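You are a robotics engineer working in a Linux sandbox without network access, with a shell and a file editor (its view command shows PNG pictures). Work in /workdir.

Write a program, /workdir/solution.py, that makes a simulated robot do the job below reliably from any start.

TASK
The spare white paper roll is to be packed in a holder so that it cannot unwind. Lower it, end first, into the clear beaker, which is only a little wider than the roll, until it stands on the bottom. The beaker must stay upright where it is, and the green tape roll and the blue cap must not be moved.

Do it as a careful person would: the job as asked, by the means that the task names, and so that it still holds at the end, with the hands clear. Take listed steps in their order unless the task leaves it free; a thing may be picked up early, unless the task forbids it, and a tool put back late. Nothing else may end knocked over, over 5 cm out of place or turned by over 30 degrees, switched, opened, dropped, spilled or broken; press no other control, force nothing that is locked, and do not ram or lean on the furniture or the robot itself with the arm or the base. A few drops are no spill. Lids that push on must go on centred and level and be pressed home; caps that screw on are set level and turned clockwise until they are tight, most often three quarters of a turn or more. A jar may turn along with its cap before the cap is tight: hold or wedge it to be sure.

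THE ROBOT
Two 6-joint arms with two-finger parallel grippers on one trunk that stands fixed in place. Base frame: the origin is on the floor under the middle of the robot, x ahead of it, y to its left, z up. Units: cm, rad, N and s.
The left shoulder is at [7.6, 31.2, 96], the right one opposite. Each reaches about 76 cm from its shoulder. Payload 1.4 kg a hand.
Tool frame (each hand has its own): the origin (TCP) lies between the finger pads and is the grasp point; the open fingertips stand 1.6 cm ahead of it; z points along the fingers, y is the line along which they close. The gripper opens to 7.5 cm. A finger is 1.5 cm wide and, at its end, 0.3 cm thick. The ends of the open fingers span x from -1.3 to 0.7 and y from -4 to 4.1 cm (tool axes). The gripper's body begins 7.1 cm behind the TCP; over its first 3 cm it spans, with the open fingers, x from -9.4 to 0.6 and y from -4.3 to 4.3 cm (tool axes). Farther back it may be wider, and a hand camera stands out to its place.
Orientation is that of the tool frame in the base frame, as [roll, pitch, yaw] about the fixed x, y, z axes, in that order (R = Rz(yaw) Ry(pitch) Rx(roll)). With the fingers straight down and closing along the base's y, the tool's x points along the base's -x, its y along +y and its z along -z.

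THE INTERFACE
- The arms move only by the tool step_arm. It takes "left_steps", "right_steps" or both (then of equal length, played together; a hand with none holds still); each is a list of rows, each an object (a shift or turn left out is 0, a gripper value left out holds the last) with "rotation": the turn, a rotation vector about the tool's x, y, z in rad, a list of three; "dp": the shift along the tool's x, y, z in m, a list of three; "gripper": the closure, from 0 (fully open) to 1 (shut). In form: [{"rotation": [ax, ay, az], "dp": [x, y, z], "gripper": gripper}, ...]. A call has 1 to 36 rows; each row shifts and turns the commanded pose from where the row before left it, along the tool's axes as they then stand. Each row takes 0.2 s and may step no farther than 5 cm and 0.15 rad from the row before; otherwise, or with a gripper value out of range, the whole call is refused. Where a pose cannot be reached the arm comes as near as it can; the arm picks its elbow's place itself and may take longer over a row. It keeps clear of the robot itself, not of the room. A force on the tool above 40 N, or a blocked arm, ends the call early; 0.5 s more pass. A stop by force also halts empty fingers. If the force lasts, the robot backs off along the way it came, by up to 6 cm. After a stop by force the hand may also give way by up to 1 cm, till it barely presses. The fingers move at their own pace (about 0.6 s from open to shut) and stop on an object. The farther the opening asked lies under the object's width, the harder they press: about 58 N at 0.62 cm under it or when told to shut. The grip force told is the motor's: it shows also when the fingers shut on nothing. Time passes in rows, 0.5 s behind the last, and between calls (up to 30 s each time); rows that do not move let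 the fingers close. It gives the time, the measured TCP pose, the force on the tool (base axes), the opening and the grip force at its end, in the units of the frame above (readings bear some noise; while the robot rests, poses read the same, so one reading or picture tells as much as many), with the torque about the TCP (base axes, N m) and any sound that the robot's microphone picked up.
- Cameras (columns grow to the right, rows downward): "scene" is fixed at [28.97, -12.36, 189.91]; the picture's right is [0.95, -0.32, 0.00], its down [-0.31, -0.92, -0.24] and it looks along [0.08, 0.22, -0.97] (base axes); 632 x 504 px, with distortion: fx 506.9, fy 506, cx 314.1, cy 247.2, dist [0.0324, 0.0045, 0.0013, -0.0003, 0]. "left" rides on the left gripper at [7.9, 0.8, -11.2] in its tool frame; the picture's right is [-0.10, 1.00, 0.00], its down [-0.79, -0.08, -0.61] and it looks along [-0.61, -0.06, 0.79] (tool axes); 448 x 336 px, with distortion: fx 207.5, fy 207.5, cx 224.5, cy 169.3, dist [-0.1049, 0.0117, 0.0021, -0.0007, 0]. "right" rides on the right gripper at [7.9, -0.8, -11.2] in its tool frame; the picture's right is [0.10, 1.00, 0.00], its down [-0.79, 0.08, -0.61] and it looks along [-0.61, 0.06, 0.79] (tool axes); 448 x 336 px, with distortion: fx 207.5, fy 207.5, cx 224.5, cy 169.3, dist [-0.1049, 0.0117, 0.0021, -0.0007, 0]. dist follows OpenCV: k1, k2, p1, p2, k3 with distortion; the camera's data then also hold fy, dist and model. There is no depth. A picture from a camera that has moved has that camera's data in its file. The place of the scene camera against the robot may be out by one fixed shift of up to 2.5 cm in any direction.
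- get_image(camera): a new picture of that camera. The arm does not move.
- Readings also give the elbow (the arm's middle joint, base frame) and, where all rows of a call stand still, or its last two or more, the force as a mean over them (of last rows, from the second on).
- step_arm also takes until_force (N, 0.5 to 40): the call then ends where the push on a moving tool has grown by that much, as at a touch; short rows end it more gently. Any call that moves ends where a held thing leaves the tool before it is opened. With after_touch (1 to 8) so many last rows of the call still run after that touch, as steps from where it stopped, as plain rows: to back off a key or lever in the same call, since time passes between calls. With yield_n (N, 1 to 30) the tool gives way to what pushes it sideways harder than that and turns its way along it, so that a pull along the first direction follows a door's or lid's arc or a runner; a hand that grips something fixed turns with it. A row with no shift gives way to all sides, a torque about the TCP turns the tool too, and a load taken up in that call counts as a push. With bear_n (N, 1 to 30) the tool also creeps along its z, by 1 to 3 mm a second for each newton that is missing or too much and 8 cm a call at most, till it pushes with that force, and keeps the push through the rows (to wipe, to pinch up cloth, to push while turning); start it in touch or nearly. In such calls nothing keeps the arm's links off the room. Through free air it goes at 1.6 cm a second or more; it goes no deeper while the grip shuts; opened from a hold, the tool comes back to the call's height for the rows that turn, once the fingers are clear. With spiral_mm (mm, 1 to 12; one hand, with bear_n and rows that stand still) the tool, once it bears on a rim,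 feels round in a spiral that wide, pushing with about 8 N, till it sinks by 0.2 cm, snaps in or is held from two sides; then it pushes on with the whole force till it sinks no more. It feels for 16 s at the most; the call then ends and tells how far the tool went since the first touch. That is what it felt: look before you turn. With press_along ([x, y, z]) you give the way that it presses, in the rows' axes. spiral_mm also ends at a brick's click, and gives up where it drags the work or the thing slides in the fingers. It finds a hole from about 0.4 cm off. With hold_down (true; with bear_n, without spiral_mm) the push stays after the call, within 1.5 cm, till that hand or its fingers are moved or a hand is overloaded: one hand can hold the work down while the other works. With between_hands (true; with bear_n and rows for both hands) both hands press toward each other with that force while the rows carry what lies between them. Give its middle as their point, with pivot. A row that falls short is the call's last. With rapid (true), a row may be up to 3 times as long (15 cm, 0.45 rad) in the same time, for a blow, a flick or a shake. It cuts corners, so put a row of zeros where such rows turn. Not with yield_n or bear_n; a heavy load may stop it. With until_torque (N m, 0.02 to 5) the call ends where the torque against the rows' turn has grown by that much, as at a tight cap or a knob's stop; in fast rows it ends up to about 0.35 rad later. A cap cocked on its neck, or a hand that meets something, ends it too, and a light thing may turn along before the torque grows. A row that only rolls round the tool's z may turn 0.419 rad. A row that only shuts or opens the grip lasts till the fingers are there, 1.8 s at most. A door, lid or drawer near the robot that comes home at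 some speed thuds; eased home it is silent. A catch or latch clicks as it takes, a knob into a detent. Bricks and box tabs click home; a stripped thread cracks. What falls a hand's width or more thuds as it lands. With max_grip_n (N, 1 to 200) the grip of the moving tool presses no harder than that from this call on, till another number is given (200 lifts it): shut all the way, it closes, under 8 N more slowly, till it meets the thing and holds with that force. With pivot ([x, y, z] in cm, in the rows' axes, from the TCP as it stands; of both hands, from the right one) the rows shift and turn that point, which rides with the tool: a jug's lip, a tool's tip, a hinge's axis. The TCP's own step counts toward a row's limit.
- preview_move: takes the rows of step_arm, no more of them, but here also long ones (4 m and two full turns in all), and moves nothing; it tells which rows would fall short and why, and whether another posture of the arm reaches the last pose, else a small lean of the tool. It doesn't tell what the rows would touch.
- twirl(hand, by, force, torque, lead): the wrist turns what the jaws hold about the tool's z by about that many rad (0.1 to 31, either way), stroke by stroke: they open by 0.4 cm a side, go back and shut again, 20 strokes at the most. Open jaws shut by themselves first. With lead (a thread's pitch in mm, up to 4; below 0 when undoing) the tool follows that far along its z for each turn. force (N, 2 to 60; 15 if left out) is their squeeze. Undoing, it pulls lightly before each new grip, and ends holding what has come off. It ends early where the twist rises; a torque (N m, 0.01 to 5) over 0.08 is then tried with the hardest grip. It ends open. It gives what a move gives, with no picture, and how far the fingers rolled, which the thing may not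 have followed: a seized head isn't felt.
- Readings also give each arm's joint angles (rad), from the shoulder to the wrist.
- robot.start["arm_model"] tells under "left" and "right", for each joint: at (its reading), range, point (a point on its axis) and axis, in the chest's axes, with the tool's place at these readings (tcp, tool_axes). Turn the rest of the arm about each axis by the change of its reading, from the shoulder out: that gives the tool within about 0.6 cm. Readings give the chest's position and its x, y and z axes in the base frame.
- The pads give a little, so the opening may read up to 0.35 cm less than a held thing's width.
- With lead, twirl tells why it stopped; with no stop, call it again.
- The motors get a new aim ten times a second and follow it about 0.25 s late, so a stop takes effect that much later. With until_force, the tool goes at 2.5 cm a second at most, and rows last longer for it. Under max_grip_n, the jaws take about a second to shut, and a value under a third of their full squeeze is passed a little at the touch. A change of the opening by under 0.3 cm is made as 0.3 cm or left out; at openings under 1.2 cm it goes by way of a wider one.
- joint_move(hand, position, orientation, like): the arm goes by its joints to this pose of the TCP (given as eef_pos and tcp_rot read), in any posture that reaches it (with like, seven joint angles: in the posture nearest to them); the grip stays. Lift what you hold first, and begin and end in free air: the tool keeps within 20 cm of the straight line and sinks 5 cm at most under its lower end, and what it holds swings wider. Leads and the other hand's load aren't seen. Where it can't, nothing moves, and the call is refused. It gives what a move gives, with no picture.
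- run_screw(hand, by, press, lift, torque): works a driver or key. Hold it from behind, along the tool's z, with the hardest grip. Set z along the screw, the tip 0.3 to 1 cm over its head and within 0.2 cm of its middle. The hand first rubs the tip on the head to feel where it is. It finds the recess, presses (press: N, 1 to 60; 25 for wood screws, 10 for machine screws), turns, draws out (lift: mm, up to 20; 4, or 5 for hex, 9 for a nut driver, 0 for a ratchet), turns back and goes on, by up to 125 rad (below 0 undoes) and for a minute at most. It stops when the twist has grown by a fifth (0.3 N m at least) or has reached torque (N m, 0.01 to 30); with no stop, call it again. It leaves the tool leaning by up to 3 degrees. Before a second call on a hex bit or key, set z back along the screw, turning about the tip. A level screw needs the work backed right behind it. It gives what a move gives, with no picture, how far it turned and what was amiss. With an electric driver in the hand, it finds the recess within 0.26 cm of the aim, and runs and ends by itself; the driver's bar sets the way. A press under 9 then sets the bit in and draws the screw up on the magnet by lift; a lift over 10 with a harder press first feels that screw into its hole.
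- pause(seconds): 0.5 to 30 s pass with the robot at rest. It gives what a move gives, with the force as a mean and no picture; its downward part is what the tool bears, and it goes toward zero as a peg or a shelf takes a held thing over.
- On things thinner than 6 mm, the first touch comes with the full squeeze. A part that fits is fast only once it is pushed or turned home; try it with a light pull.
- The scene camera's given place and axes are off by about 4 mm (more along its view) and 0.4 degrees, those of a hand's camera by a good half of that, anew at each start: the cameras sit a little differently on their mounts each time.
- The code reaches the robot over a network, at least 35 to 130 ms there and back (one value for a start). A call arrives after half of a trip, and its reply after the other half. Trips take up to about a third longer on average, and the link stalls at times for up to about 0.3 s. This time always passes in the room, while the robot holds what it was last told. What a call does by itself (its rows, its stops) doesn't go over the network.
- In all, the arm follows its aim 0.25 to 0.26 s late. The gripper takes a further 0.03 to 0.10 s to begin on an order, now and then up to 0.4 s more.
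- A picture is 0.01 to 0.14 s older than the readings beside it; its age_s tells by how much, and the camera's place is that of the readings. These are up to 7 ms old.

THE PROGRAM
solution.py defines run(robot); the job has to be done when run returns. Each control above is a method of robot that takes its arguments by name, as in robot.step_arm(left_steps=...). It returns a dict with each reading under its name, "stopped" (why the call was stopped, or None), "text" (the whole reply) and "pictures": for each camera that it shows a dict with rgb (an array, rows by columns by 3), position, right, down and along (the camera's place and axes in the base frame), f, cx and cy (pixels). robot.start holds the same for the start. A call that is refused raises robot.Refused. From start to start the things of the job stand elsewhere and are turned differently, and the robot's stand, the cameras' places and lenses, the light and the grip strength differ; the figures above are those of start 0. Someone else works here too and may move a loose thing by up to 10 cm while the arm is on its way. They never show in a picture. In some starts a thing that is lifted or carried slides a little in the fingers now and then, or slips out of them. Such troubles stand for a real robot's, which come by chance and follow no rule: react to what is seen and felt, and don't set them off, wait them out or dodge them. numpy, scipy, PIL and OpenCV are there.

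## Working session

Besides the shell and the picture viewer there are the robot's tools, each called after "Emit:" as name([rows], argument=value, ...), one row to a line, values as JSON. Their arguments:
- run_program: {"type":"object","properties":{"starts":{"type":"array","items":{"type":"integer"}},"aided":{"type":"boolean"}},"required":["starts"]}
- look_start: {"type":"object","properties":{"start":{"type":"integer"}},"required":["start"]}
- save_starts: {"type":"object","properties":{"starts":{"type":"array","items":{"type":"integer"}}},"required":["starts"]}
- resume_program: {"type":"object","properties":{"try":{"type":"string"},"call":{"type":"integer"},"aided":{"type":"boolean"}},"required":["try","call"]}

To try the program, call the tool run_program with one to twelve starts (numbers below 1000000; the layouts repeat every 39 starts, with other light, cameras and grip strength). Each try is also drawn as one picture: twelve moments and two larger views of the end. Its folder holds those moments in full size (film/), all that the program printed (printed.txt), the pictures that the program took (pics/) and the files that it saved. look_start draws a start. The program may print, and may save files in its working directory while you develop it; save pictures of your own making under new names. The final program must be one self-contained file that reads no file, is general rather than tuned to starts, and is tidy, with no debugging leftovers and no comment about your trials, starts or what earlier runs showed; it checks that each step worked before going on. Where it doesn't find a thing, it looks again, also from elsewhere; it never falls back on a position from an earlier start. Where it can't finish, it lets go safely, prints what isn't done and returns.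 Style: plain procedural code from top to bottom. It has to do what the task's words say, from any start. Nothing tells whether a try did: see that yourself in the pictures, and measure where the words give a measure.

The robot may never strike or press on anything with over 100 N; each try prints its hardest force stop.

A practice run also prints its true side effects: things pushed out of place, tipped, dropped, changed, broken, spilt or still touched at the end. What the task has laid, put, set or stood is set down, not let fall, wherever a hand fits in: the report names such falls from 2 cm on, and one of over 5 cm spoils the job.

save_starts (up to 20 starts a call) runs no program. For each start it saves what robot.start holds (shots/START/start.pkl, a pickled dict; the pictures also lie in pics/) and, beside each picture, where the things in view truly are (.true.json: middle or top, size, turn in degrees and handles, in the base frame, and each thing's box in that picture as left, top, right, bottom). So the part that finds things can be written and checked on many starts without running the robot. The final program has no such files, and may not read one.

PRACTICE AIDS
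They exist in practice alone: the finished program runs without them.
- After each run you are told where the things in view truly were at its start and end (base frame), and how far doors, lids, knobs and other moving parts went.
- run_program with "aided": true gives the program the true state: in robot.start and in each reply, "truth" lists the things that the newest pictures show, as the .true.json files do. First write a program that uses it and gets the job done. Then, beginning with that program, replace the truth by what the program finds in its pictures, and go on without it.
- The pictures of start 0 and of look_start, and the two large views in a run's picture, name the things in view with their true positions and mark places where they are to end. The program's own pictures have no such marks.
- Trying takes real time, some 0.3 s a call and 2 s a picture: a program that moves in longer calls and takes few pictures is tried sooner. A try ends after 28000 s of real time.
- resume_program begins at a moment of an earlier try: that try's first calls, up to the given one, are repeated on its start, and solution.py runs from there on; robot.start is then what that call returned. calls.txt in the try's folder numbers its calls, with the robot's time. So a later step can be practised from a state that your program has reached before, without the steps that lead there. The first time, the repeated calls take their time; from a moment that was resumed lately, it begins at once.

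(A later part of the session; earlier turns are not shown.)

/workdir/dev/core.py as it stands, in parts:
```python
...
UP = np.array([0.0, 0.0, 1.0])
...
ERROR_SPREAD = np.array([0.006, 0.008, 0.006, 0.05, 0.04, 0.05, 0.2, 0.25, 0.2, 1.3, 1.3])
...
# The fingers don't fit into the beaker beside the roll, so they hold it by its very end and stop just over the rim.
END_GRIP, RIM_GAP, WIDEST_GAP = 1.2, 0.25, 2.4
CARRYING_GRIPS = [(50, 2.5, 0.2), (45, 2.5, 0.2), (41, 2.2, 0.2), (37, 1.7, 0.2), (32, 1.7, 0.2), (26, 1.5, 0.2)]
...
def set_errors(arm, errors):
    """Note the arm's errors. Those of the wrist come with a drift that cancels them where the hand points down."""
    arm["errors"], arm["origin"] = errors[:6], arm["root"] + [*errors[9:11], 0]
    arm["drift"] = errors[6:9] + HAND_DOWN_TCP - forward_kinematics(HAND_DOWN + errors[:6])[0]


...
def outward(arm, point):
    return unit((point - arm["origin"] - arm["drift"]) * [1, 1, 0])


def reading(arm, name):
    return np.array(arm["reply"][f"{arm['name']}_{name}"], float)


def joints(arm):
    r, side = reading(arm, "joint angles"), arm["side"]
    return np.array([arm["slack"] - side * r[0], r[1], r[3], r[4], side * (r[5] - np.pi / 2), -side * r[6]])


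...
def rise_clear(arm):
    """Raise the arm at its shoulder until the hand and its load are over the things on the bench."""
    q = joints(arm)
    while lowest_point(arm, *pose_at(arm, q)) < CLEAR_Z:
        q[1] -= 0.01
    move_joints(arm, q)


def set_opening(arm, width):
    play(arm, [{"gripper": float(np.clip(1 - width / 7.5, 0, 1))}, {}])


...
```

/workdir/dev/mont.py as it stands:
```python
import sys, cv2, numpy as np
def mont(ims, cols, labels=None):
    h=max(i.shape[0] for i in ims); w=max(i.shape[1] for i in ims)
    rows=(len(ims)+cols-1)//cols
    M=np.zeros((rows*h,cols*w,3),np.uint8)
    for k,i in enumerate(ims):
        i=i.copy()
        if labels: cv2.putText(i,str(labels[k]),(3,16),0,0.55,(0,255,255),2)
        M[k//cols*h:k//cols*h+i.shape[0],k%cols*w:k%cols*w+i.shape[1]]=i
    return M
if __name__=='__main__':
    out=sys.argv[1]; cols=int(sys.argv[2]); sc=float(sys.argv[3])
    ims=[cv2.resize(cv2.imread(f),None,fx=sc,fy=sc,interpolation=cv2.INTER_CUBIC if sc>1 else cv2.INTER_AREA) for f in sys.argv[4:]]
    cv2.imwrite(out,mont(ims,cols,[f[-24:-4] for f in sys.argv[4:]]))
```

```bash
cd /workdir; python3 - <<'E'
import pickle
L=pickle.load(open('runs/023_start42/log.pkl','rb'))
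for k in range(20,len(L)):
    T=L[k]['truth']
    print(k,L[k]['kind'],[(n,T[n]['centre'],T[n].get('yaw'),T[n].get('tilt')) for n in ('lab beaker','paper roll') if n in T])
E
sed -i 's/WALL_R/BEAKER_R/g; s/RIM_R/BEAKER_R/g' dev/show.py; python3 dev/show.py '023_start42:22,24,25,26' -f
```

```text
20 roll_score [('lab beaker', [69.4, 3.3, 94.7], 62.0, 0), ('paper roll', [50.0, -1.2, 111.7], 85.0, 73)]
21 roll_score [('lab beaker', [69.4, 3.3, 94.7], 62.0, 0), ('paper roll', [65.6, 4.9, 108.2], -17.0, 112)]
22 beaker_score [('lab beaker', [69.4, 3.3, 94.7], 62.0, 0), ('paper roll', [65.6, 4.9, 108.2], -17.0, 112)]
23 roll_score [('lab beaker', [69.4, 3.3, 94.7], 62.0, 0), ('paper roll', [63.0, 0.3, 105.2], -25.0, 180)]
24 roll_score [('lab beaker', [69.4, 3.3, 94.7], 62.0, 0), ('paper roll', [69.1, 3.6, 103.9], -25.0, 178)]
25 beaker_score [('lab beaker', [69.4, 3.3, 94.7], 62.0, 0), ('paper roll', [69.1, 3.6, 103.9], -25.0, 178)]
26 none [('lab beaker', [69.4, 3.3, 94.7], 62.0, 0), ('paper roll', [69.5, 3.4, 97.8], -25.0, 179)]
27 beaker_score [('lab beaker', [70.0, 3.5, 94.7], 55.0, 0), ('paper roll', [70.4, 3.6, 93.2], -26.0, 180)]
28 roll_score [('lab beaker', [70.0, 3.5, 94.7], 55.0, 0), ('paper roll', [70.4, 3.6, 93.2], -26.0, 180)]
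```

View /workdir/dev/m.png

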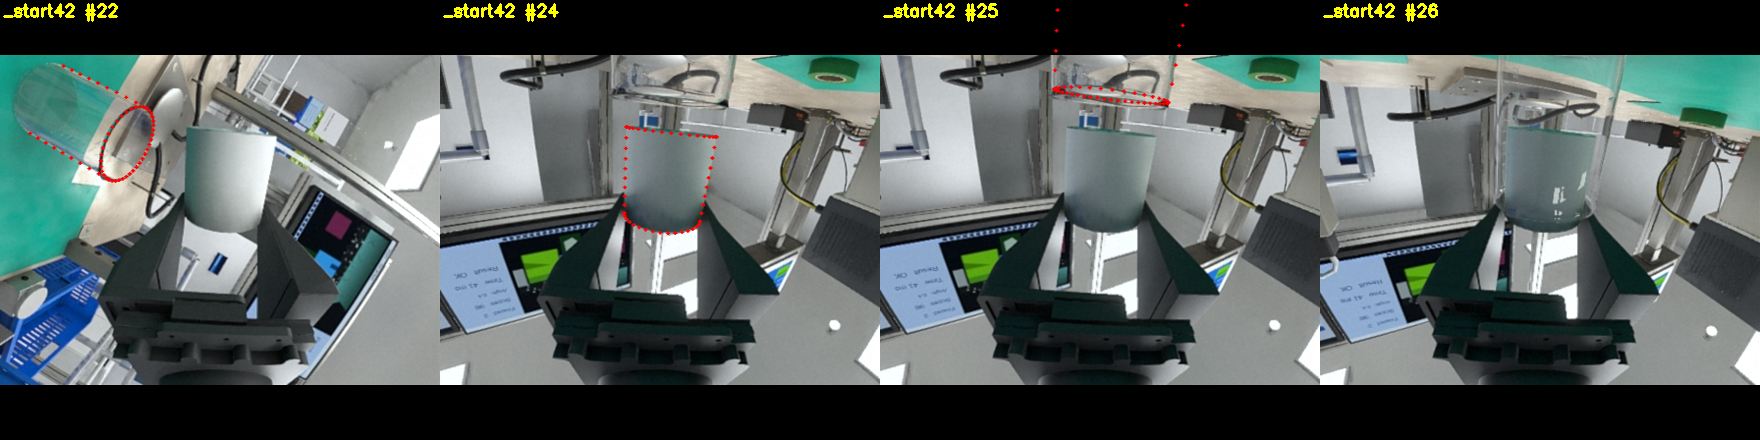

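```bash
cd /workdir; tail -n 22 runs/023_start42/calls.txt | cut -c1-200; cat dev/x3.py
```

```text
88 272.4 s step_arm
89 273.3 s step_arm
90 274.7 s step_arm
91 275.8 s step_arm
92 277.0 s step_arm
93 278.2 s step_arm
94 279.4 s step_arm
95 280.5 s step_arm
96 281.7 s step_arm
97 283.2 s step_arm
98 283.3 s get_image
99 284.3 s step_arm
100 285.4 s step_arm
101 287.0 s step_arm
102 288.2 s step_arm
103 291.1 s step_arm
104 294.3 s step_arm
105 294.4 s get_image
106 304.2 s step_arm
107 305.4 s step_arm
108 313.2 s step_arm
109 314.1 s step_arm

np.set_printoptions(precision=2, suppress=True, linewidth=200)
NAME, SIDE = "left", 1
def run(robot):
    arm = {"robot": robot, "name": NAME, "side": SIDE, "root": np.array([6.0, 30.0 * SIDE, 96.0]), "reply": robot.start, "sightings": [], "slack": 0.0, "held": None}
    set_errors(arm, 0 * ERROR_SPREAD)
    arm["aim"], arm["sag"] = joints(arm), np.zeros(6)
    def look(tag):
        r = robot.get_image(camera=NAME)
        print(tag, [(t["centre"], t["tilt"], t["yaw"]) for t in r["truth"] if t["name"] in ("paper roll", "lab beaker")], "tcp", reading(arm, "eef_pos"), reading(arm, "gripper_width"), reading(arm, "force"))
    look("start"); p, a = tool_pose(arm); play(arm, [{"dp": (a.T @ UP * 0.012).tolist()}]); arm["aim"] = joints(arm); look("up")
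    set_opening(arm, 6.2); look("open")
    set_opening(arm, 4.2); look("shut")
    rise_clear(arm); look("risen")
```

```bash
cd /workdir; cat > dev/x4.py <<'E'

np.set_printoptions(precision=2, suppress=True, linewidth=200)
NAME, SIDE = "right", -1
def run(robot):
    arm = {"robot": robot, "name": NAME, "side": SIDE, "root": np.array([6.0, 30.0 * SIDE, 96.0]), "reply": robot.start, "sightings": [], "slack": 0.0, "held": None}
    set_errors(arm, 0 * ERROR_SPREAD)
    arm["aim"], arm["sag"] = joints(arm), np.zeros(6)
    def look(tag):
        r = robot.get_image(camera=NAME)
        print(tag, [(t["centre"], t["tilt"], t["yaw"]) for t in r["truth"] if t["name"] in ("paper roll", "lab beaker")], "tcp", reading(arm, "eef_pos"), reading(arm, "gripper_width"), reading(arm, "force"))
    look("start")
    set_opening(arm, 6.2); look("open")
    set_opening(arm, 4.2); look("shut")
    rise_clear(arm); look("risen")
E
cat dev/core.py dev/x4.py > solution.py
```

```text
(no output)
```

Emit:
resume_program(try="023_start42", call=98, aided=true)

```text
start 42: the program ran to its end; ended at 288 s after 7 calls; force stops 0; side effects: none; picture: runs/024_start42/film.png
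truly, at the start (base frame, cm): paper roll middle [50.7, 15.8, 92.8], turned -145.0 degrees; lab beaker middle [69.4, 3.3, 94.7], turned 62.0 degrees; insulating tape middle [73.8, 31.9, 90.9], turned 117.0 degrees; cap middle [58.0, 31.8, 91.3], turned -90.0 degrees; blue crate middle [55.5, -48.5, 95.2], turned -90.0 degrees
truly, at the end (base frame, cm): paper roll middle [70.1, 3.9, 93.2], turned -26.0 degrees; lab beaker middle [69.9, 3.6, 94.7], turned 58.0 degrees; insulating tape middle [73.8, 31.9, 90.9], turned 117.0 degrees; cap middle [58.0, 31.8, 91.3], turned -90.0 degrees
start [([69.5, 3.4, 97.8], 179, -25.0), ([69.4, 3.3, 94.7], 0, 62.0)] tcp [69.62  2.97 99.09] 5.41 [-6.9 -3.  -1.5]
open [([70.1, 3.9, 93.2], 180, -26.0), ([69.9, 3.6, 94.7], 0, 58.0)] tcp [69.68  3.02 99.36] 6.2 [ 2.2 -0.2 -0.5]
shut [([70.1, 3.9, 93.2], 180, -26.0), ([69.9, 3.6, 94.7], 0, 58.0)] tcp [69.68  3.02 99.38] 4.19 [ 0.9 -0.4 -0.5]
risen [([70.1, 3.9, 93.2], 180, -26.0), ([69.9, 3.6, 94.7], 0, 58.0)] tcp [ 67.84   1.98 113.52] 4.19 [6.7 2.4 0.2]
```

```bash
cd /workdir; sed -i 's|    look("start")$|    look("start"); p, a = tool_pose(arm); play(arm, [{"dp": (a.T @ UP * 0.012).tolist()}]); arm["aim"] = joints(arm); look("up")|' dev/x4.py; cat dev/core.py dev/x4.py > solution.py
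```

```text
(no output)
```

Emit:
resume_program(try="023_start42", call=98, aided=true)

```text
start 42: the program ran to its end; ended at 289 s after 9 calls; force stops 0; side effects: none; picture: runs/025_start42/film.png
truly, at the start (base frame, cm): paper roll middle [50.7, 15.8, 92.8], turned -145.0 degrees; lab beaker middle [69.4, 3.3, 94.7], turned 62.0 degrees; insulating tape middle [73.8, 31.9, 90.9], turned 117.0 degrees; cap middle [58.0, 31.8, 91.3], turned -90.0 degrees; blue crate middle [55.5, -48.5, 95.2], turned -90.0 degrees
truly, at the end (base frame, cm): paper roll middle [69.9, 3.9, 93.2], turned -27.0 degrees; lab beaker middle [69.5, 3.7, 94.7], turned 56.0 degrees; insulating tape middle [73.8, 31.9, 90.9], turned 117.0 degrees; cap middle [58.0, 31.8, 91.3], turned -90.0 degrees
start [([69.5, 3.4, 97.8], 179, -25.0), ([69.4, 3.3, 94.7], 0, 62.0)] tcp [69.65  2.97 99.09] 5.41 [-6.3 -3.4 -2.2]
up [([69.5, 3.5, 98.3], 179, -25.0), ([69.4, 3.3, 94.7], 0, 62.0)] tcp [69.65  3.   99.67] 5.41 [-6.5 -3.4 -4.8]
open [([69.9, 3.9, 93.2], 180, -27.0), ([69.5, 3.7, 94.7], 0, 56.0)] tcp [69.64  2.84 99.31] 6.2 [-0.7 -0.3  0.3]
shut [([69.9, 3.9, 93.2], 180, -27.0), ([69.5, 3.7, 94.7], 0, 56.0)] tcp [69.62  2.82 99.27] 4.19 [-0.5  0.1 -0.4]
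risen [([69.9, 3.9, 93.2], 180, -27.0), ([69.5, 3.7, 94.7], 0, 56.0)] tcp [ 68.75   2.42 114.35] 4.19 [8.8 3.9 0.2]
```

```bash
cd /workdir; sed -i 's|UP \* 0.012|UP * 0.022|' dev/x4.py; cat dev/core.py dev/x4.py > solution.py
```

```text
(no output)
```

Emit:
resume_program(try="023_start42", call=98, aided=true)

```text
start 42: the program ran to its end; ended at 288 s after 9 calls; force stops 0; side effects: none; picture: runs/026_start42/film.png
truly, at the start (base frame, cm): paper roll middle [50.7, 15.8, 92.8], turned -145.0 degrees; lab beaker middle [69.4, 3.3, 94.7], turned 62.0 degrees; insulating tape middle [73.8, 31.9, 90.9], turned 117.0 degrees; cap middle [58.0, 31.8, 91.3], turned -90.0 degrees; blue crate middle [55.5, -48.5, 95.2], turned -90.0 degrees
truly, at the end (base frame, cm): paper roll middle [69.5, 3.4, 93.2], turned -25.0 degrees; lab beaker middle [69.4, 3.3, 94.7], turned 62.0 degrees; insulating tape middle [73.8, 31.9, 90.9], turned 117.0 degrees; cap middle [58.0, 31.8, 91.3], turned -90.0 degrees
start [([69.5, 3.4, 97.8], 179, -25.0), ([69.4, 3.3, 94.7], 0, 62.0)] tcp [69.65  2.97 99.09] 5.41 [-6.3 -3.4 -2.2]
up [([69.4, 3.4, 98.8], 180, -25.0), ([69.4, 3.3, 94.7], 0, 62.0)] tcp [ 69.63   2.96 100.09] 5.41 [-8.3 -4.2 -4.6]
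open [([69.5, 3.4, 93.2], 180, -25.0), ([69.4, 3.3, 94.7], 0, 62.0)] tcp [ 69.73   3.02 100.44] 6.2 [-0.7 -0.7 -2.4]
shut [([69.5, 3.4, 93.2], 180, -25.0), ([69.4, 3.3, 94.7], 0, 62.0)] tcp [ 69.84   3.05 101.02] 4.19 [ 3.8  1.5 -1.9]
risen [([69.5, 3.4, 93.2], 180, -25.0), ([69.4, 3.3, 94.7], 0, 62.0)] tcp [ 67.75   1.93 114.11] 4.19 [ 0.3 -1.6 -2.4]
```

```bash
cd /workdir; cat > dev/bmove.py <<'E'
import pickle,glob,sys,re,numpy as np
for r in sorted(sum([glob.glob(f'/workdir/runs/{p}*/log.pkl') for p in sys.argv[1:]],[])):
    L=pickle.load(open(r,'rb'))
    B=[(k,e['kind'],np.array(e['truth']['lab beaker']['centre'])) for k,e in enumerate(L) if 'lab beaker' in e['truth']]
    rel=[b for b in B if b[1]=='none']
    if not rel: continue
    t=[l for l in open(r.replace('log.pkl','out.txt')) if 'RELEASE' in l][-1].strip()
    s=[l for l in open(r.replace('log.pkl','out.txt')).read().split('RELEASE')[0].split('\n') if 'settle' in l][-1]
    print(r.split('/')[-2],'before %.1f after %.1f'%(np.linalg.norm(rel[-1][2]-B[0][2]),np.linalg.norm(B[-1][2]-rel[-1][2])),t[8:],s[s.find('F ['):])
E
python3 dev/bmove.py 01 02
```

```text
Traceback (most recent call last):
  File "/workdir/dev/bmove.py", line 7, in <module>
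    t=[l for l in open(r.replace('log.pkl','out.txt')) if 'RELEASE' in l][-1].strip()
                  ~~~~^^^^^^^^^^^^^^^^^^^^^^^^^^^^^^^^
FileNotFoundError: [Errno 2] No such file or directory: '/workdir/runs/010_start0/out.txt'
```

```bash
cd /workdir; python3 dev/bmove.py 015 016 017 018 019 023 | cut -c1-200
```

```text
015_start1 before 0.1 after 0.1 roll-rim [-0.08 -0.12 -1.87] tilts 178 0 fall 4.5 meant [ 0.06 -0.11 -1.69] depth 1.19 F [ 7.9  3.2 -0.3] q3 1.03 pitch 26.5
015_start10 before 0.1 after 0.4 roll-rim [ 0.08 -0.19 -2.07] tilts 2 0 fall 4.3 meant [ 0.04 -0.02 -1.66] depth 1.08 F [ 3.8 -2.   0.4] q3 1.26 pitch 42.7
015_start25 before 0.0 after 0.4 roll-rim [ 0.   -0.17 -1.47] tilts 2 0 fall 4.8 meant [-0.06 -0.1  -1.44] depth 1.32 F [ 7.5 -6.   1.4] q3 1.27 pitch 36.0
015_start3 before 0.0 after 0.0 roll-rim [-0.29 -0.18 -1.57] tilts 179 0 fall 4.7 meant [-0.03  0.03 -1.44] depth 1.24 F [ 8.   5.  -1.5] q3 0.84 pitch 13.7
015_start35 before 0.0 after 0.5 roll-rim [-0.   -0.04 -1.57] tilts 0 0 fall 4.7 meant [ 0.04  0.15 -1.47] depth 1.42 F [ 2.3 -1.1  0.2] q3 1.31 pitch 41.9
016_start12 before 0.0 after 0.0 roll-rim [ 0.02 -0.21 -1.27] tilts 179 0 fall 5.0 meant [ 0.05 -0.11 -1.25] depth 1.32 F [3.3 3.  0.9] q3 0.77 pitch 0.8
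016_start14 before 0.0 after 0.0 roll-rim [ 0.08 -0.12 -1.37] tilts 180 0 fall 4.9 meant [ 0.01  0.01 -1.41] depth 1.01 F [-4.4 -1.  -0.9] q3 0.64 pitch 0.9
016_start22 before 0.0 after 0.4 roll-rim [ 0.19  0.04 -1.67] tilts 179 0 fall 4.6 meant [ 0.   -0.   -1.79] depth 1.03 F [-1.3 -0.2  0.4] q3 0.79 pitch 6.0
016_start28 before 0.0 after 0.1 roll-rim [ 0.09 -0.22 -1.77] tilts 177 0 fall 4.5 meant [-0.14  0.01 -1.8 ] depth 0.88 F [-4.4 -2.7  0.9] q3 0.53 pitch 1.4
016_start7 before 0.0 after 0.0 roll-rim [-0.3  -0.13 -1.27] tilts 178 0 fall 5.0 meant [-0.02  0.05 -1.28] depth 1.47 F [-0.3  1.3  0.1] q3 1.18 pitch 37.2
018_start14 before 0.1 after 0.1 roll-rim [-0.31 -0.12 -1.57] tilts 178 0 fall 4.8 meant [-0.11  0.02 -1.44] depth 1.01 F [-10.1  -2.3   0.7] q3 0.70 pitch 1.3
018_start20 before 0.1 after 0.3 roll-rim [-0.58 -0.29  0.43] tilts 169 0 fall 6.8 meant [-0.37 -0.14  0.79] depth 1.06 F [-5.5 -2.2  0.1] q3 0.59 pitch -8.5
018_start3 before 0.1 after 0.4 roll-rim [-0.19 -0.08 -1.97] tilts 179 0 fall 4.3 meant [ 0.05  0.16 -1.84] depth 0.97 F [-4.9 -2.3  0.9] q3 0.78 pitch 12.8
018_start30 before 0.0 after 0.0 roll-rim [ 0.01 -0.15 -1.37] tilts 179 0 fall 4.9 meant [ 0.   -0.07 -1.37] depth 1.34 F [-3.4 -1.9  1.3] q3 0.98 pitch 10.6
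019_start43 before 0.0 after 0.0 roll-rim [-0.1   0.1  -1.67] tilts 1 0 fall 4.6 meant [-0.05 -0.04 -1.51] depth 1.29 F [ 7.4 -2.4  1.2] q3 1.59 pitch 41.4
019_start44 before 0.0 after 0.0 roll-rim [-0.    0.03 -1.47] tilts 179 0 fall 4.8 meant [-0.   -0.02 -1.35] depth 1.29 F [5.3 2.  0. ] q3 0.99 pitch 33.0
019_start50 before 0.0 after 0.7 roll-rim [-0.19  0.18 -1.87] tilts 179 0 fall 4.4 meant [-0.03  0.03 -1.82] depth 1.03 F [ 1.4  1.  -0.3] q3 1.04 pitch 14.6
019_start52 before 0.0 after 0.1 roll-rim [ 0.01  0.07 -1.37] tilts 179 0 fall 4.9 meant [ 0.02  0.02 -1.18] depth 1.56 F [7.4 1.3 0. ] q3 0.99 pitch 35.6
019_start56 before 0.0 after 0.6 roll-rim [-0.01 -0.04 -1.77] tilts 2 0 fall 4.5 meant [ 0.   -0.05 -1.68] depth 1.20 F [ 3.6 -1.2  1.8] q3 1.18 pitch 43.6
019_start60 before 0.1 after 0.2 roll-rim [-0.05  0.11 -1.67] tilts 180 0 fall 4.7 meant [-0.06  0.04 -1.54] depth 1.34 F [ 5.   0.5 -0.6] q3 1.03 pitch 28.2
019_start62 before 0.0 after 0.0 roll-rim [ 0.1   0.03 -1.67] tilts 1 0 fall 4.6 meant [ 0.07  0.01 -1.43] depth 1.23 F [-2.4  1.5 -1.6] q3 1.00 pitch 43.7
023_start20 before 0.1 after 0.0 roll-rim [-0.58 -0.28  0.63] tilts 168 0 fall 6.9 meant [-0.5  -0.23  1.03] depth 0.97 F [ 4.7  2.1 -1.3] q3 0.58 pitch -10.8
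023_start3 before 0.0 after 0.0 roll-rim [-0.29  0.12 -1.17] tilts 180 0 fall 5.1 meant [ 0.   -0.08 -1.17] depth 1.31 F [ 3.3 -1.4  0.3] q3 0.93 pitch 23.6
023_start42 before 0.0 after 0.6 roll-rim [ 0.01 -0.08 -1.67] tilts 179 0 fall 4.6 meant [ 0.08  0.01 -1.37] depth 1.20 F [-5.6 -3.1  0. ] q3 0.88 pitch 10.5
023_start44 before 0.0 after 0.1 roll-rim [ 0.1  -0.17 -1.37] tilts 178 0 fall 4.9 meant [ 0.11 -0.07 -1.29] depth 1.15 F [ 0.1 -0.1  0.6] q3 1.08 pitch 30.5
023_start53 before 0.0 after 0.0 roll-rim [ 0.18 -0.12 -1.57] tilts 179 0 fall 4.7 meant [ 0.08  0.04 -1.3 ] depth 1.01 F [ 9.7  2.2 -1.2] q3 0.64 pitch 0.7
023_start57 before 0.0 after 0.0 roll-rim [ 0.26 -0.19 -1.57] tilts 179 0 fall 4.7 meant [ 0.03 -0.08 -1.33] depth 1.14 F [0.1 0.2 0.9] q3 0.84 pitch 8.3
```

```bash
cd /workdir; sed -i 's/END_GRIP, RIM_GAP, WIDEST_GAP = 1.2, 0.25, 2.4/END_GRIP, RIM_GAP, WIDEST_GAP = 1.2, 0.4, 2.4/' dev/core.py; cat > dev/inj1.py <<'E'

_enter = enter
def enter(arm, beaker):
    sign = 1 if int(beaker["centre"][0] * 100) % 2 else -1
    print("!! inject", sign)
    return _enter(arm, {**beaker, "centre": beaker["centre"] + sign * 0.72 * outward(arm, beaker["centre"])})
_scan0 = scan_bench
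def scan_bench(kind, view, doubt):
    if doubt < 1: return np.zeros(3), UP, 0
    return _scan0(kind, view, doubt)
E
cat dev/core.py dev/wrap.py dev/inj1.py > solution.py; python3 -c "import solution"
```

```text
(no output)
```

Emit:
run_program(starts=[64,65,66,67,68,69], aided=true)

```text
start 64: the program ran to its end; ended at 301 s after 132 calls; force stops 0; side effects: none; picture: runs/027_start64/film.png
truly, at the start (base frame, cm): paper roll middle [71.4, 19.6, 92.8], turned 44.0 degrees; lab beaker middle [54.6, -3.4, 94.7], turned 121.0 degrees; insulating tape middle [74.4, 33.4, 90.9], turned -73.0 degrees; cap middle [58.0, 29.6, 91.3], turned -90.0 degrees; blue crate middle [55.5, -48.5, 95.2], turned -90.0 degrees
truly, at the end (base frame, cm): paper roll middle [71.4, 19.6, 92.8], turned 44.0 degrees; lab beaker middle [54.6, -3.4, 94.7], turned 121.0 degrees; insulating tape middle [74.4, 33.4, 90.9], turned -73.0 degrees; cap middle [58.0, 29.6, 91.3], turned -90.0 degrees; blue crate middle [55.5, -48.5, 95.2], turned -90.0 degrees
Trouble: there is no place to look from.
Trouble: there is no place to look from.
Trouble: there is no place to look from.
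Trouble: there is no place to look from.
Not done: the roll doesn't stand in the beaker.

start 65: the program ran to its end; ended at 304 s after 132 calls; force stops 0; side effects: none; picture: runs/027_start65/film.png
truly, at the start (base frame, cm): paper roll middle [63.4, 30.4, 92.8], turned -142.0 degrees; lab beaker middle [59.6, 8.6, 94.7], turned 84.0 degrees; insulating tape middle [80.9, 21.8, 90.9], turned -171.0 degrees; cap middle [74.3, 31.5, 91.3], turned -90.0 degrees; blue crate middle [60.5, -53.5, 95.2], turned -90.0 degrees
truly, at the end (base frame, cm): paper roll middle [63.4, 30.4, 92.8], turned -142.0 degrees; lab beaker middle [59.6, 8.6, 94.7], turned 84.0 degrees; insulating tape middle [80.9, 21.8, 90.9], turned -171.0 degrees; cap middle [74.3, 31.5, 91.3], turned -90.0 degrees; blue crate middle [60.5, -53.5, 95.2], turned -90.0 degrees
Trouble: there is no place to look from.
Trouble: there is no place to look from.
Trouble: there is no place to look from.
Trouble: there is no place to look from.
Not done: the roll doesn't stand in the beaker.

start 66: the program ran to its end; ended at 706 s after 180 calls; force stops 0; side effects: none; picture: runs/027_start66/film.png
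truly, at the start (base frame, cm): paper roll middle [55.1, 11.8, 92.8], turned 44.0 degrees; lab beaker middle [61.5, 1.7, 94.7], turned -97.0 degrees; insulating tape middle [65.4, 13.7, 90.9], turned -68.0 degrees; cap middle [58.0, 24.5, 91.3], turned -90.0 degrees; blue crate middle [55.5, -48.5, 95.2], turned -90.0 degrees
truly, at the end (base frame, cm): paper roll middle [55.1, 11.8, 92.8], turned 44.0 degrees; lab beaker middle [61.5, 1.7, 94.7], turned -97.0 degrees; insulating tape middle [65.4, 13.7, 90.9], turned -68.0 degrees; cap middle [58.0, 24.5, 91.3], turned -90.0 degrees; blue crate middle [55.5, -48.5, 95.2], turned -90.0 degrees
Trouble: there is no place to look from.
Trouble: there is no place to look from.
Trouble: the roll can't be found.
Trouble: the roll can't be found.
Not done: the roll doesn't stand in the beaker.

start 67: the program ran to its end; ended at 586 s after 202 calls; force stops 0; side effects: none; picture: runs/027_start67/film.png
truly, at the start (base frame, cm): paper roll middle [59.3, 30.2, 92.8], turned 102.0 degrees; lab beaker middle [77.3, -0.2, 94.7], turned -118.0 degrees; insulating tape middle [80.6, 35.1, 90.9], turned 146.0 degrees; cap middle [68.0, 29.4, 91.3], turned -90.0 degrees; blue crate middle [65.5, -48.5, 95.2], turned -90.0 degrees
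truly, at the end (base frame, cm): paper roll middle [76.7, -0.7, 93.2], turned 103.0 degrees; lab beaker middle [77.0, -0.4, 94.7], turned -118.0 degrees; insulating tape middle [80.6, 35.1, 90.9], turned 146.0 degrees; cap middle [68.0, 29.4, 91.3], turned -90.0 degrees; blue crate middle [65.5, -48.5, 95.2], turned -90.0 degrees
Trouble: there is no place to look from.
  plan (array([1.  , 0.01, 0.  ]), (50, 2.5, 0.2))
== close_in 277.5 (50, 2.5, 0.2)
== close_in 324.9 (2, 1.05, 0.2)
!! inject 1
Trouble: the right hand doesn't get to its place.
!! inject -1
  RELEASE roll-rim [-0.31 -0.12 -1.97] tilts 179 0 fall 4.4 meant [-0.73 -0.32 -1.62] depth 0.87
Done: the roll stands on the bottom of the beaker.

start 68: the program ran to its end; ended at 299 s after 132 calls; force stops 0; side effects: none; picture: runs/027_start68/film.png
truly, at the start (base frame, cm): paper roll middle [58.6, 15.3, 92.8], turned 143.0 degrees; lab beaker middle [59.2, -6.4, 94.7], turned -27.0 degrees; insulating tape middle [70.4, 34.0, 90.9], turned -98.0 degrees; cap middle [55.0, 31.5, 91.3], turned -90.0 degrees; blue crate middle [60.5, -53.5, 95.2], turned -90.0 degrees
truly, at the end (base frame, cm): paper roll middle [58.6, 15.3, 92.8], turned 143.0 degrees; lab beaker middle [59.2, -6.4, 94.7], turned -27.0 degrees; insulating tape middle [70.4, 34.0, 90.9], turned -98.0 degrees; cap middle [55.0, 31.5, 91.3], turned -90.0 degrees; blue crate middle [60.5, -53.5, 95.2], turned -90.0 degrees
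Trouble: there is no place to look from.
Trouble: there is no place to look from.
Trouble: there is no place to look from.
Trouble: there is no place to look from.
Not done: the roll doesn't stand in the beaker.

start 69: the program ran to its end; ended at 381 s after 146 calls; force stops 0; side effects: none; picture: runs/027_start69/film.png
truly, at the start (base frame, cm): paper roll middle [65.8, 23.6, 92.8], turned -87.0 degrees; lab beaker middle [73.3, -3.1, 94.7], turned -15.0 degrees; insulating tape middle [73.9, 30.4, 90.9], turned -94.0 degrees; cap middle [64.4, 31.5, 91.3], turned -90.0 degrees; blue crate middle [55.5, -53.5, 95.2], turned -90.0 degrees
truly, at the end (base frame, cm): paper roll middle [65.8, 23.6, 92.8], turned -87.0 degrees; lab beaker middle [73.3, -3.1, 94.7], turned -15.0 degrees; insulating tape middle [73.9, 30.4, 90.9], turned -94.0 degrees; cap middle [64.4, 31.5, 91.3], turned -90.0 degrees; blue crate middle [55.5, -53.5, 95.2], turned -90.0 degrees
Trouble: there is no place to look from.
  !! not seen beaker (2.5, 1.2) # 15
  !! not seen beaker (2.5, 1.2) # 16
  !! not seen beaker (2.5, 1.2) # 17
Trouble: the beaker isn't where it was expected.
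Trouble: there is no place to look from.
Trouble: there is no place to look from.
Not done: the roll doesn't stand in the beaker.
```

```bash
cd /workdir; for s in 64 65 66 67 68 69; do echo "## $s"; grep -E "scan|overview|Trouble" runs/027_start$s/out.txt | head -12 | cut -c1-160; done; python3 dev/show.py '027_start64:2,3,4' '027_start66:2,3,4' '027_start69:2,3' -f
```

```text
## 64
== overview 24.2 
  scan#2 beaker_score [ 84.62 -29.25  99.24] [-0.1   0.05  0.99] s=1.41 err [ 30.12 -26.02  -0.26]
== overview 48.7 
  scan#5 roll_score [72.21 19.65 93.75] [-0.03  0.03  1.  ] s=2.64 err [0.81 0.05 0.92]
Trouble: there is no place to look from.
== overview 91.6 
  scan#9 beaker_score [ 85.97 -30.79  98.89] [-0.13  0.06  0.99] s=1.48 err [ 31.47 -27.56  -0.61]
== overview 115.1 
  scan#12 roll_score [72.27 19.48 93.76] [-0.03  0.02  1.  ] s=2.60 err [ 0.87 -0.12  0.93]
Trouble: there is no place to look from.
== overview 157.8 
  scan#16 beaker_score [ 84.5  -29.32  99.04] [-0.03  0.08  1.  ] s=1.47 err [ 30.01 -26.09  -0.46]
## 65
== overview 22.0 
  scan#2 beaker_score [ 90.95 -39.95  99.32] [0.03 0.07 1.  ] s=1.44 err [ 31.33 -48.75  -0.18]
== overview 46.5 
  scan#5 roll_score [63.53 29.32 92.81] [-0.02  0.05  1.  ] s=2.21 err [ 0.13 -1.08 -0.02]
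Trouble: there is no place to look from.
== overview 90.8 
  scan#9 beaker_score [ 90.66 -39.78  99.32] [0.02 0.09 1.  ] s=1.48 err [ 31.04 -48.58  -0.18]
== overview 114.7 
  scan#12 roll_score [63.48 29.41 92.94] [-0.02  0.05  1.  ] s=2.23 err [ 0.08 -0.99  0.11]
Trouble: there is no place to look from.
== overview 158.7 
  scan#16 beaker_score [ 90.72 -41.02 100.16] [ 0.07 -0.13  0.99] s=1.48 err [ 31.1  -49.82   0.66]
## 66
== overview 24.2 
  scan#2 beaker_score [ 95.02 -23.11  99.61] [0.05 0.09 1.  ] s=1.66 err [ 33.54 -24.62   0.11]
== overview 48.8 
  scan#5 roll_score [56.07 10.35 92.44] [-0.02 -0.09  1.  ] s=2.05 err [ 0.97 -1.45 -0.39]
  scan#6 roll_score [90.55 11.11 92.76] [ 0.98  0.19 -0.01] s=1.42 err [35.45 -0.69 -0.07]
== overview 76.5 
  scan#7 roll_score [ 95.92 -19.15  93.26] [-0.04  0.04  1.  ] s=1.68 err [ 40.82 -30.95   0.43]
  scan#8 roll_score [86.42 13.45 92.99] [-0.48 -0.88  0.04] s=1.61 err [31.32  1.65  0.16]
== overview 116.3 
  scan#9 roll_score [55.52 11.49 94.22] [-0.07 -0.01  1.  ] s=2.23 err [ 0.42 -0.31  1.39]
Trouble: there is no place to look from.
== overview 167.3 
## 67
== overview 22.4 
  scan#2 beaker_score [ 90.62 -29.    98.26] [-0.02  0.07  1.  ] s=1.39 err [ 13.41 -28.62  -1.24]
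== overview 47.1 
  scan#5 roll_score [59.59 29.82 92.91] [-0.01  0.03  1.  ] s=2.32 err [ 0.29 -0.38  0.08]
Trouble: there is no place to look from.
== overview 91.2 
  scan#9 beaker_score [77.91 -0.95 99.84] [ 0.03 -0.02  1.  ] s=1.38 err [ 0.7  -0.58  0.34]
== overview 115.1 
  scan#12 roll_score [59.61 29.82 92.99] [-0.01  0.03  1.  ] s=2.29 err [ 0.31 -0.38  0.16]
Trouble: the right hand doesn't get to its place.
== overview 444.1 
  scan#37 beaker_score [78.92 -1.69 99.61] [0.02 0.   1.  ] s=1.49 err [ 1.61 -1.31  0.11]
## 68
== overview 22.1 
  scan#2 beaker_score [ 94.1  -24.79 100.12] [ 0.12 -0.13  0.98] s=1.62 err [ 34.72 -18.3    0.62]
== overview 46.7 
  scan#5 roll_score [59.21 15.17 93.96] [-0.03 -0.    1.  ] s=2.43 err [ 0.61 -0.13  1.13]
Trouble: there is no place to look from.
== overview 89.9 
  scan#9 beaker_score [ 94.36 -25.15 100.18] [ 0.12 -0.13  0.99] s=1.65 err [ 34.98 -18.66   0.68]
== overview 113.7 
  scan#12 roll_score [59.08 15.2  93.9 ] [-0.05 -0.01  1.  ] s=2.46 err [ 0.48 -0.1   1.07]
Trouble: there is no place to look from.
== overview 156.6 
  scan#16 beaker_score [ 93.81 -24.59 100.31] [ 0.12 -0.13  0.98] s=1.50 err [ 34.43 -18.1    0.81]
## 69
== overview 23.8 
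  scan#2 beaker_score [95.51 -5.38 99.48] [-0.06 -0.06  1.  ] s=1.81 err [22.01 -2.23 -0.02]
== overview 49.0 
  scan#5 roll_score [66.36 23.64 93.84] [-0.03 -0.    1.  ] s=2.61 err [0.56 0.04 1.01]
Trouble: there is no place to look from.
== overview 94.2 
  scan#9 beaker_score [ 91.2   -1.72 101.2 ] [-0.06 -0.07  1.  ] s=1.55 err [17.7   1.43  1.7 ]
== overview 118.5 
  scan#12 roll_score [66.41 23.5  93.79] [-0.03 -0.    1.  ] s=2.60 err [ 0.61 -0.1   0.96]
Trouble: the beaker isn't where it was expected.
== overview 231.2 
  scan#20 beaker_score [ 94.47 -25.81  99.34] [0.04 0.04 1.  ] s=1.53 err [ 20.98 -22.66  -0.16]Traceback (most recent call last):
  File "/workdir/dev/show.py", line 32, in <module>
    for k in (range(len(L)) if ks=='' else map(int,ks.split(','))): ims.append(tile(L[k],full=full));lab.append(f'{run[-8:]} #{k}')
                                                                               ~~~~^^^^^^^^^^^^^^^^
  File "/workdir/dev/show.py", line 17, in tile
    v=view_of(e);rgb=e['pic']['rgb'][...,::-1];fit=fit or e.get('fit')
  File "/workdir/dev/show.py", line 5, in view_of
    v=make_view(e['pic']);v['position'],v['axes']=e['pos'],e['axes']
                                                  ~^^^^^^^
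KeyError: 'pos'
```

View /workdir/dev/m.png

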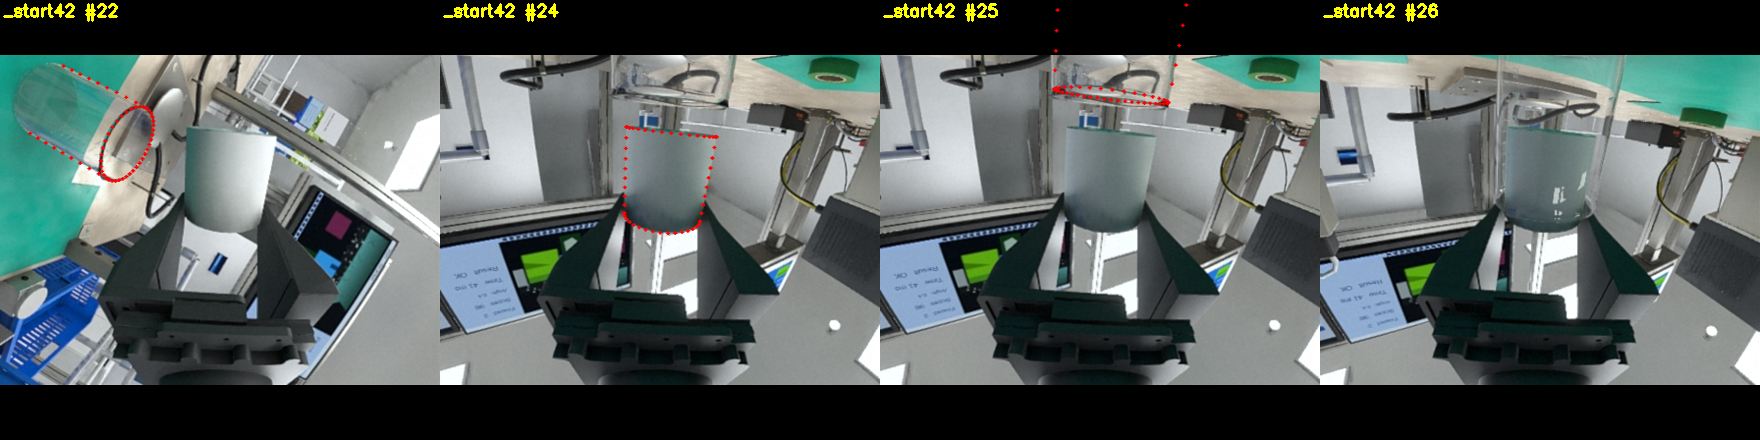

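```bash
cd /workdir; cat > dev/q31.py <<'E'
import pickle,glob,sys,numpy as np
out={'beaker_score':[],'roll_score':[]}
for r in sorted(sum([glob.glob(f'/workdir/runs/{p}*/log.pkl') for p in sys.argv[1:]],[])):
    L=pickle.load(open(r,'rb'))
    for k,e in enumerate(L):
        if e['kind'] in out and e.get('prior') is not None and np.ndim(e['prior'][2])==0 and e['prior'][2] in (5,2.5):
            out[e['kind']].append((round(float(e['fit'][2]),2),round(float(np.linalg.norm(e['fit'][0]-e['pos']))),r.split('/')[-2][:3]+'_'+r.split('start')[-1][:-8],k))
for n,o in out.items():
    o.sort(); print(n,len(o),np.percentile([x[0] for x in o],[5,25,50,75])); print(o[:24])
E
python3 dev/q31.py 018 019 023 027; sed -n '/inject/,/Trouble/p' runs/027_start67/out.txt | cut -c1-330 | head -40
```

```text
beaker_score 130 [1.889  2.2775 2.46   2.665 ]
[(1.01, 41, '027_69', 17), (1.05, 52, '027_69', 15), (1.2, 38, '027_69', 16), (1.79, 19, '019_52', 9), (1.79, 38, '019_59', 20), (1.81, 44, '027_69', 14), (1.88, 20, '023_44', 10), (1.9, 20, '019_44', 10), (1.92, 20, '019_52', 10), (1.94, 20, '019_62', 6), (1.95, 33, '019_59', 33), (1.96, 38, '019_59', 6), (1.99, 20, '019_44', 26), (2.0, 33, '019_59', 19), (2.05, 33, '019_59', 5), (2.05, 38, '019_59', 34), (2.08, 20, '019_56', 6), (2.09, 21, '019_60', 19), (2.1, 21, '019_60', 5), (2.13, 20, '019_3', 27), (2.15, 20, '023_3', 26), (2.2, 34, '018_14', 5), (2.21, 27, '027_67', 39), (2.22, 20, '019_3', 33)]
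roll_score 54 [2.5355 2.6425 2.79   2.8675]
[(2.19, 26, '023_3', 24), (2.48, 26, '023_3', 23), (2.49, 26, '023_44', 7), (2.56, 26, '019_44', 7), (2.56, 26, '019_59', 7), (2.57, 26, '019_57', 7), (2.57, 26, '023_57', 7), (2.58, 26, '019_59', 21), (2.6, 26, '023_42', 7), (2.61, 26, '019_42', 7), (2.61, 26, '019_62', 7), (2.61, 26, '019_62', 8), (2.62, 26, '019_56', 7), (2.64, 26, '019_59', 35), (2.65, 26, '019_52', 7), (2.66, 26, '019_56', 8), (2.71, 26, '019_60', 7), (2.71, 26, '019_60', 21), (2.73, 26, '019_59', 22), (2.74, 26, '018_14', 7), (2.75, 26, '018_30', 7), (2.76, 26, '019_53', 7), (2.77, 26, '023_3', 7), (2.77, 26, '023_53', 7)]
!! inject 1
  settle [ 76.19  -1.11 105.85] [0.67, 0.15] first [-0.02  0.13 -0.65] last [-0.06  0.12 -0.07] F [ 9.   4.7 -1.5] q3 0.57 pitch -2.3
  settle [ 76.28  -1.07 105.23] [0.69, 0.13] first [-0.14  0.06  0.67] last [-0.02  0.12  0.04] F [-9.5 -3.6 -2.6] q3 0.53 pitch -1.3
  settle [ 76.31  -1.06 104.53] [0.21] first [0.05 0.15 0.14] last [0.05 0.15 0.14] F [ 9.1  3.7 -0.3] q3 0.57 pitch -1.3
  settle [ 76.48  -0.99 103.82] [0.83, 0.66, 0.8, 0.71, 0.79, 0.48] first [-0.16  0.23  0.78] last [0.07 0.21 0.43] F [-8.7 -3.8 -1.4] q3 0.50 pitch -0.3
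  FAILED settle [ 76.57  -0.95 103.  ] [[-0.01, 0.06, 1.57], [0.03, -0.06, 1.38], [-0.01, -0.11, 1.35]] F [-8.6 -3.9  0.6] q [ 0.38  1.18  0.54 -0.21  0.03  0.05] goal [ 0.39  1.19  0.55 -0.21  0.02  0.05] aim [ 0.39  1.21  0.55 -0.14  0.02  0.04] sag [-3.27 19.66 -4.18 60.   -0.32 -1.06]
Trouble: the right hand doesn't get to its place.
!! inject -1
  settle [ 75.4   -1.51 105.79] [0.17] first [ 0.07 -0.09  0.12] last [ 0.07 -0.09  0.12] F [-2.4 -0.4 -1.6] q3 0.56 pitch 2.5
  settle [ 75.48  -1.48 105.18] [0.21] first [-0.05 -0.03  0.2 ] last [-0.05 -0.03  0.2 ] F [4.1 1.8 0.4] q3 0.52 pitch 3.5
  settle [ 75.51  -1.47 104.48] [0.85, 0.37] first [0.02 0.06 0.85] last [-0.08  0.13 -0.34] F [-11.   -4.7  -2.3] q3 0.56 pitch 3.5
  settle [ 75.61  -1.42 103.76] [0.4, 0.28, 0.2] first [-0.18  0.21 -0.29] last [-0.03 -0.02 -0.2 ] F [2.4 1.8 0.3] q3 0.53 pitch 4.5
  settle [ 75.64  -1.41 102.93] [1.23, 0.21] first [ 0.03 -0.06 -1.23] last [ 0.02 -0.03  0.21] F [16.5  7.3 -0.2] q3 0.59 pitch 4.5
  settle [ 75.71  -1.38 102.02] [1.05, 0.17] first [-0.05 -0.05  1.05] last [ 0.01 -0.04 -0.16] F [ 7.1  3.5 -0.1] q3 0.56 pitch 5.5
  settle [ 75.75  -1.37 101.13] [0.04] first [-0.03 -0.01 -0.03] last [-0.03 -0.01 -0.03] F [-5.8 -1.5 -1.1] q3 0.57 pitch 6.5
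  settle [ 75.75  -1.37 100.63] [0.22, 0.31, 0.08] first [-0.01  0.   -0.22] last [-0.05 -0.06 -0.04] F [11.1  5.5 -0.6] q3 0.59 pitch 6.5
  RELEASE roll-rim [-0.31 -0.12 -1.97] tilts 179 0 fall 4.4 meant [-0.73 -0.32 -1.62] depth 0.87
  opening 6.2 6.26
  opening 4.2 4.25
  opening 7.5 7.51
== check_packed 559.1 
  fit#48 right beak s=2.25 at [77.26 -0.67 99.51] moved [-0.56 -0.15  0.01] daxis [ 0.02 -0.01 -0.  ] err [ 0.36 -0.09  0.01]
  fit#49 right roll s=2.08 at [76.74 -0.79 93.21] moved [-0.38 -0.15 -0.05] daxis [ 0.06  0.01 -0.  ] err [ 0.04 -0.09 -0.02]
Done: the roll stands on the bottom of the beaker.
```

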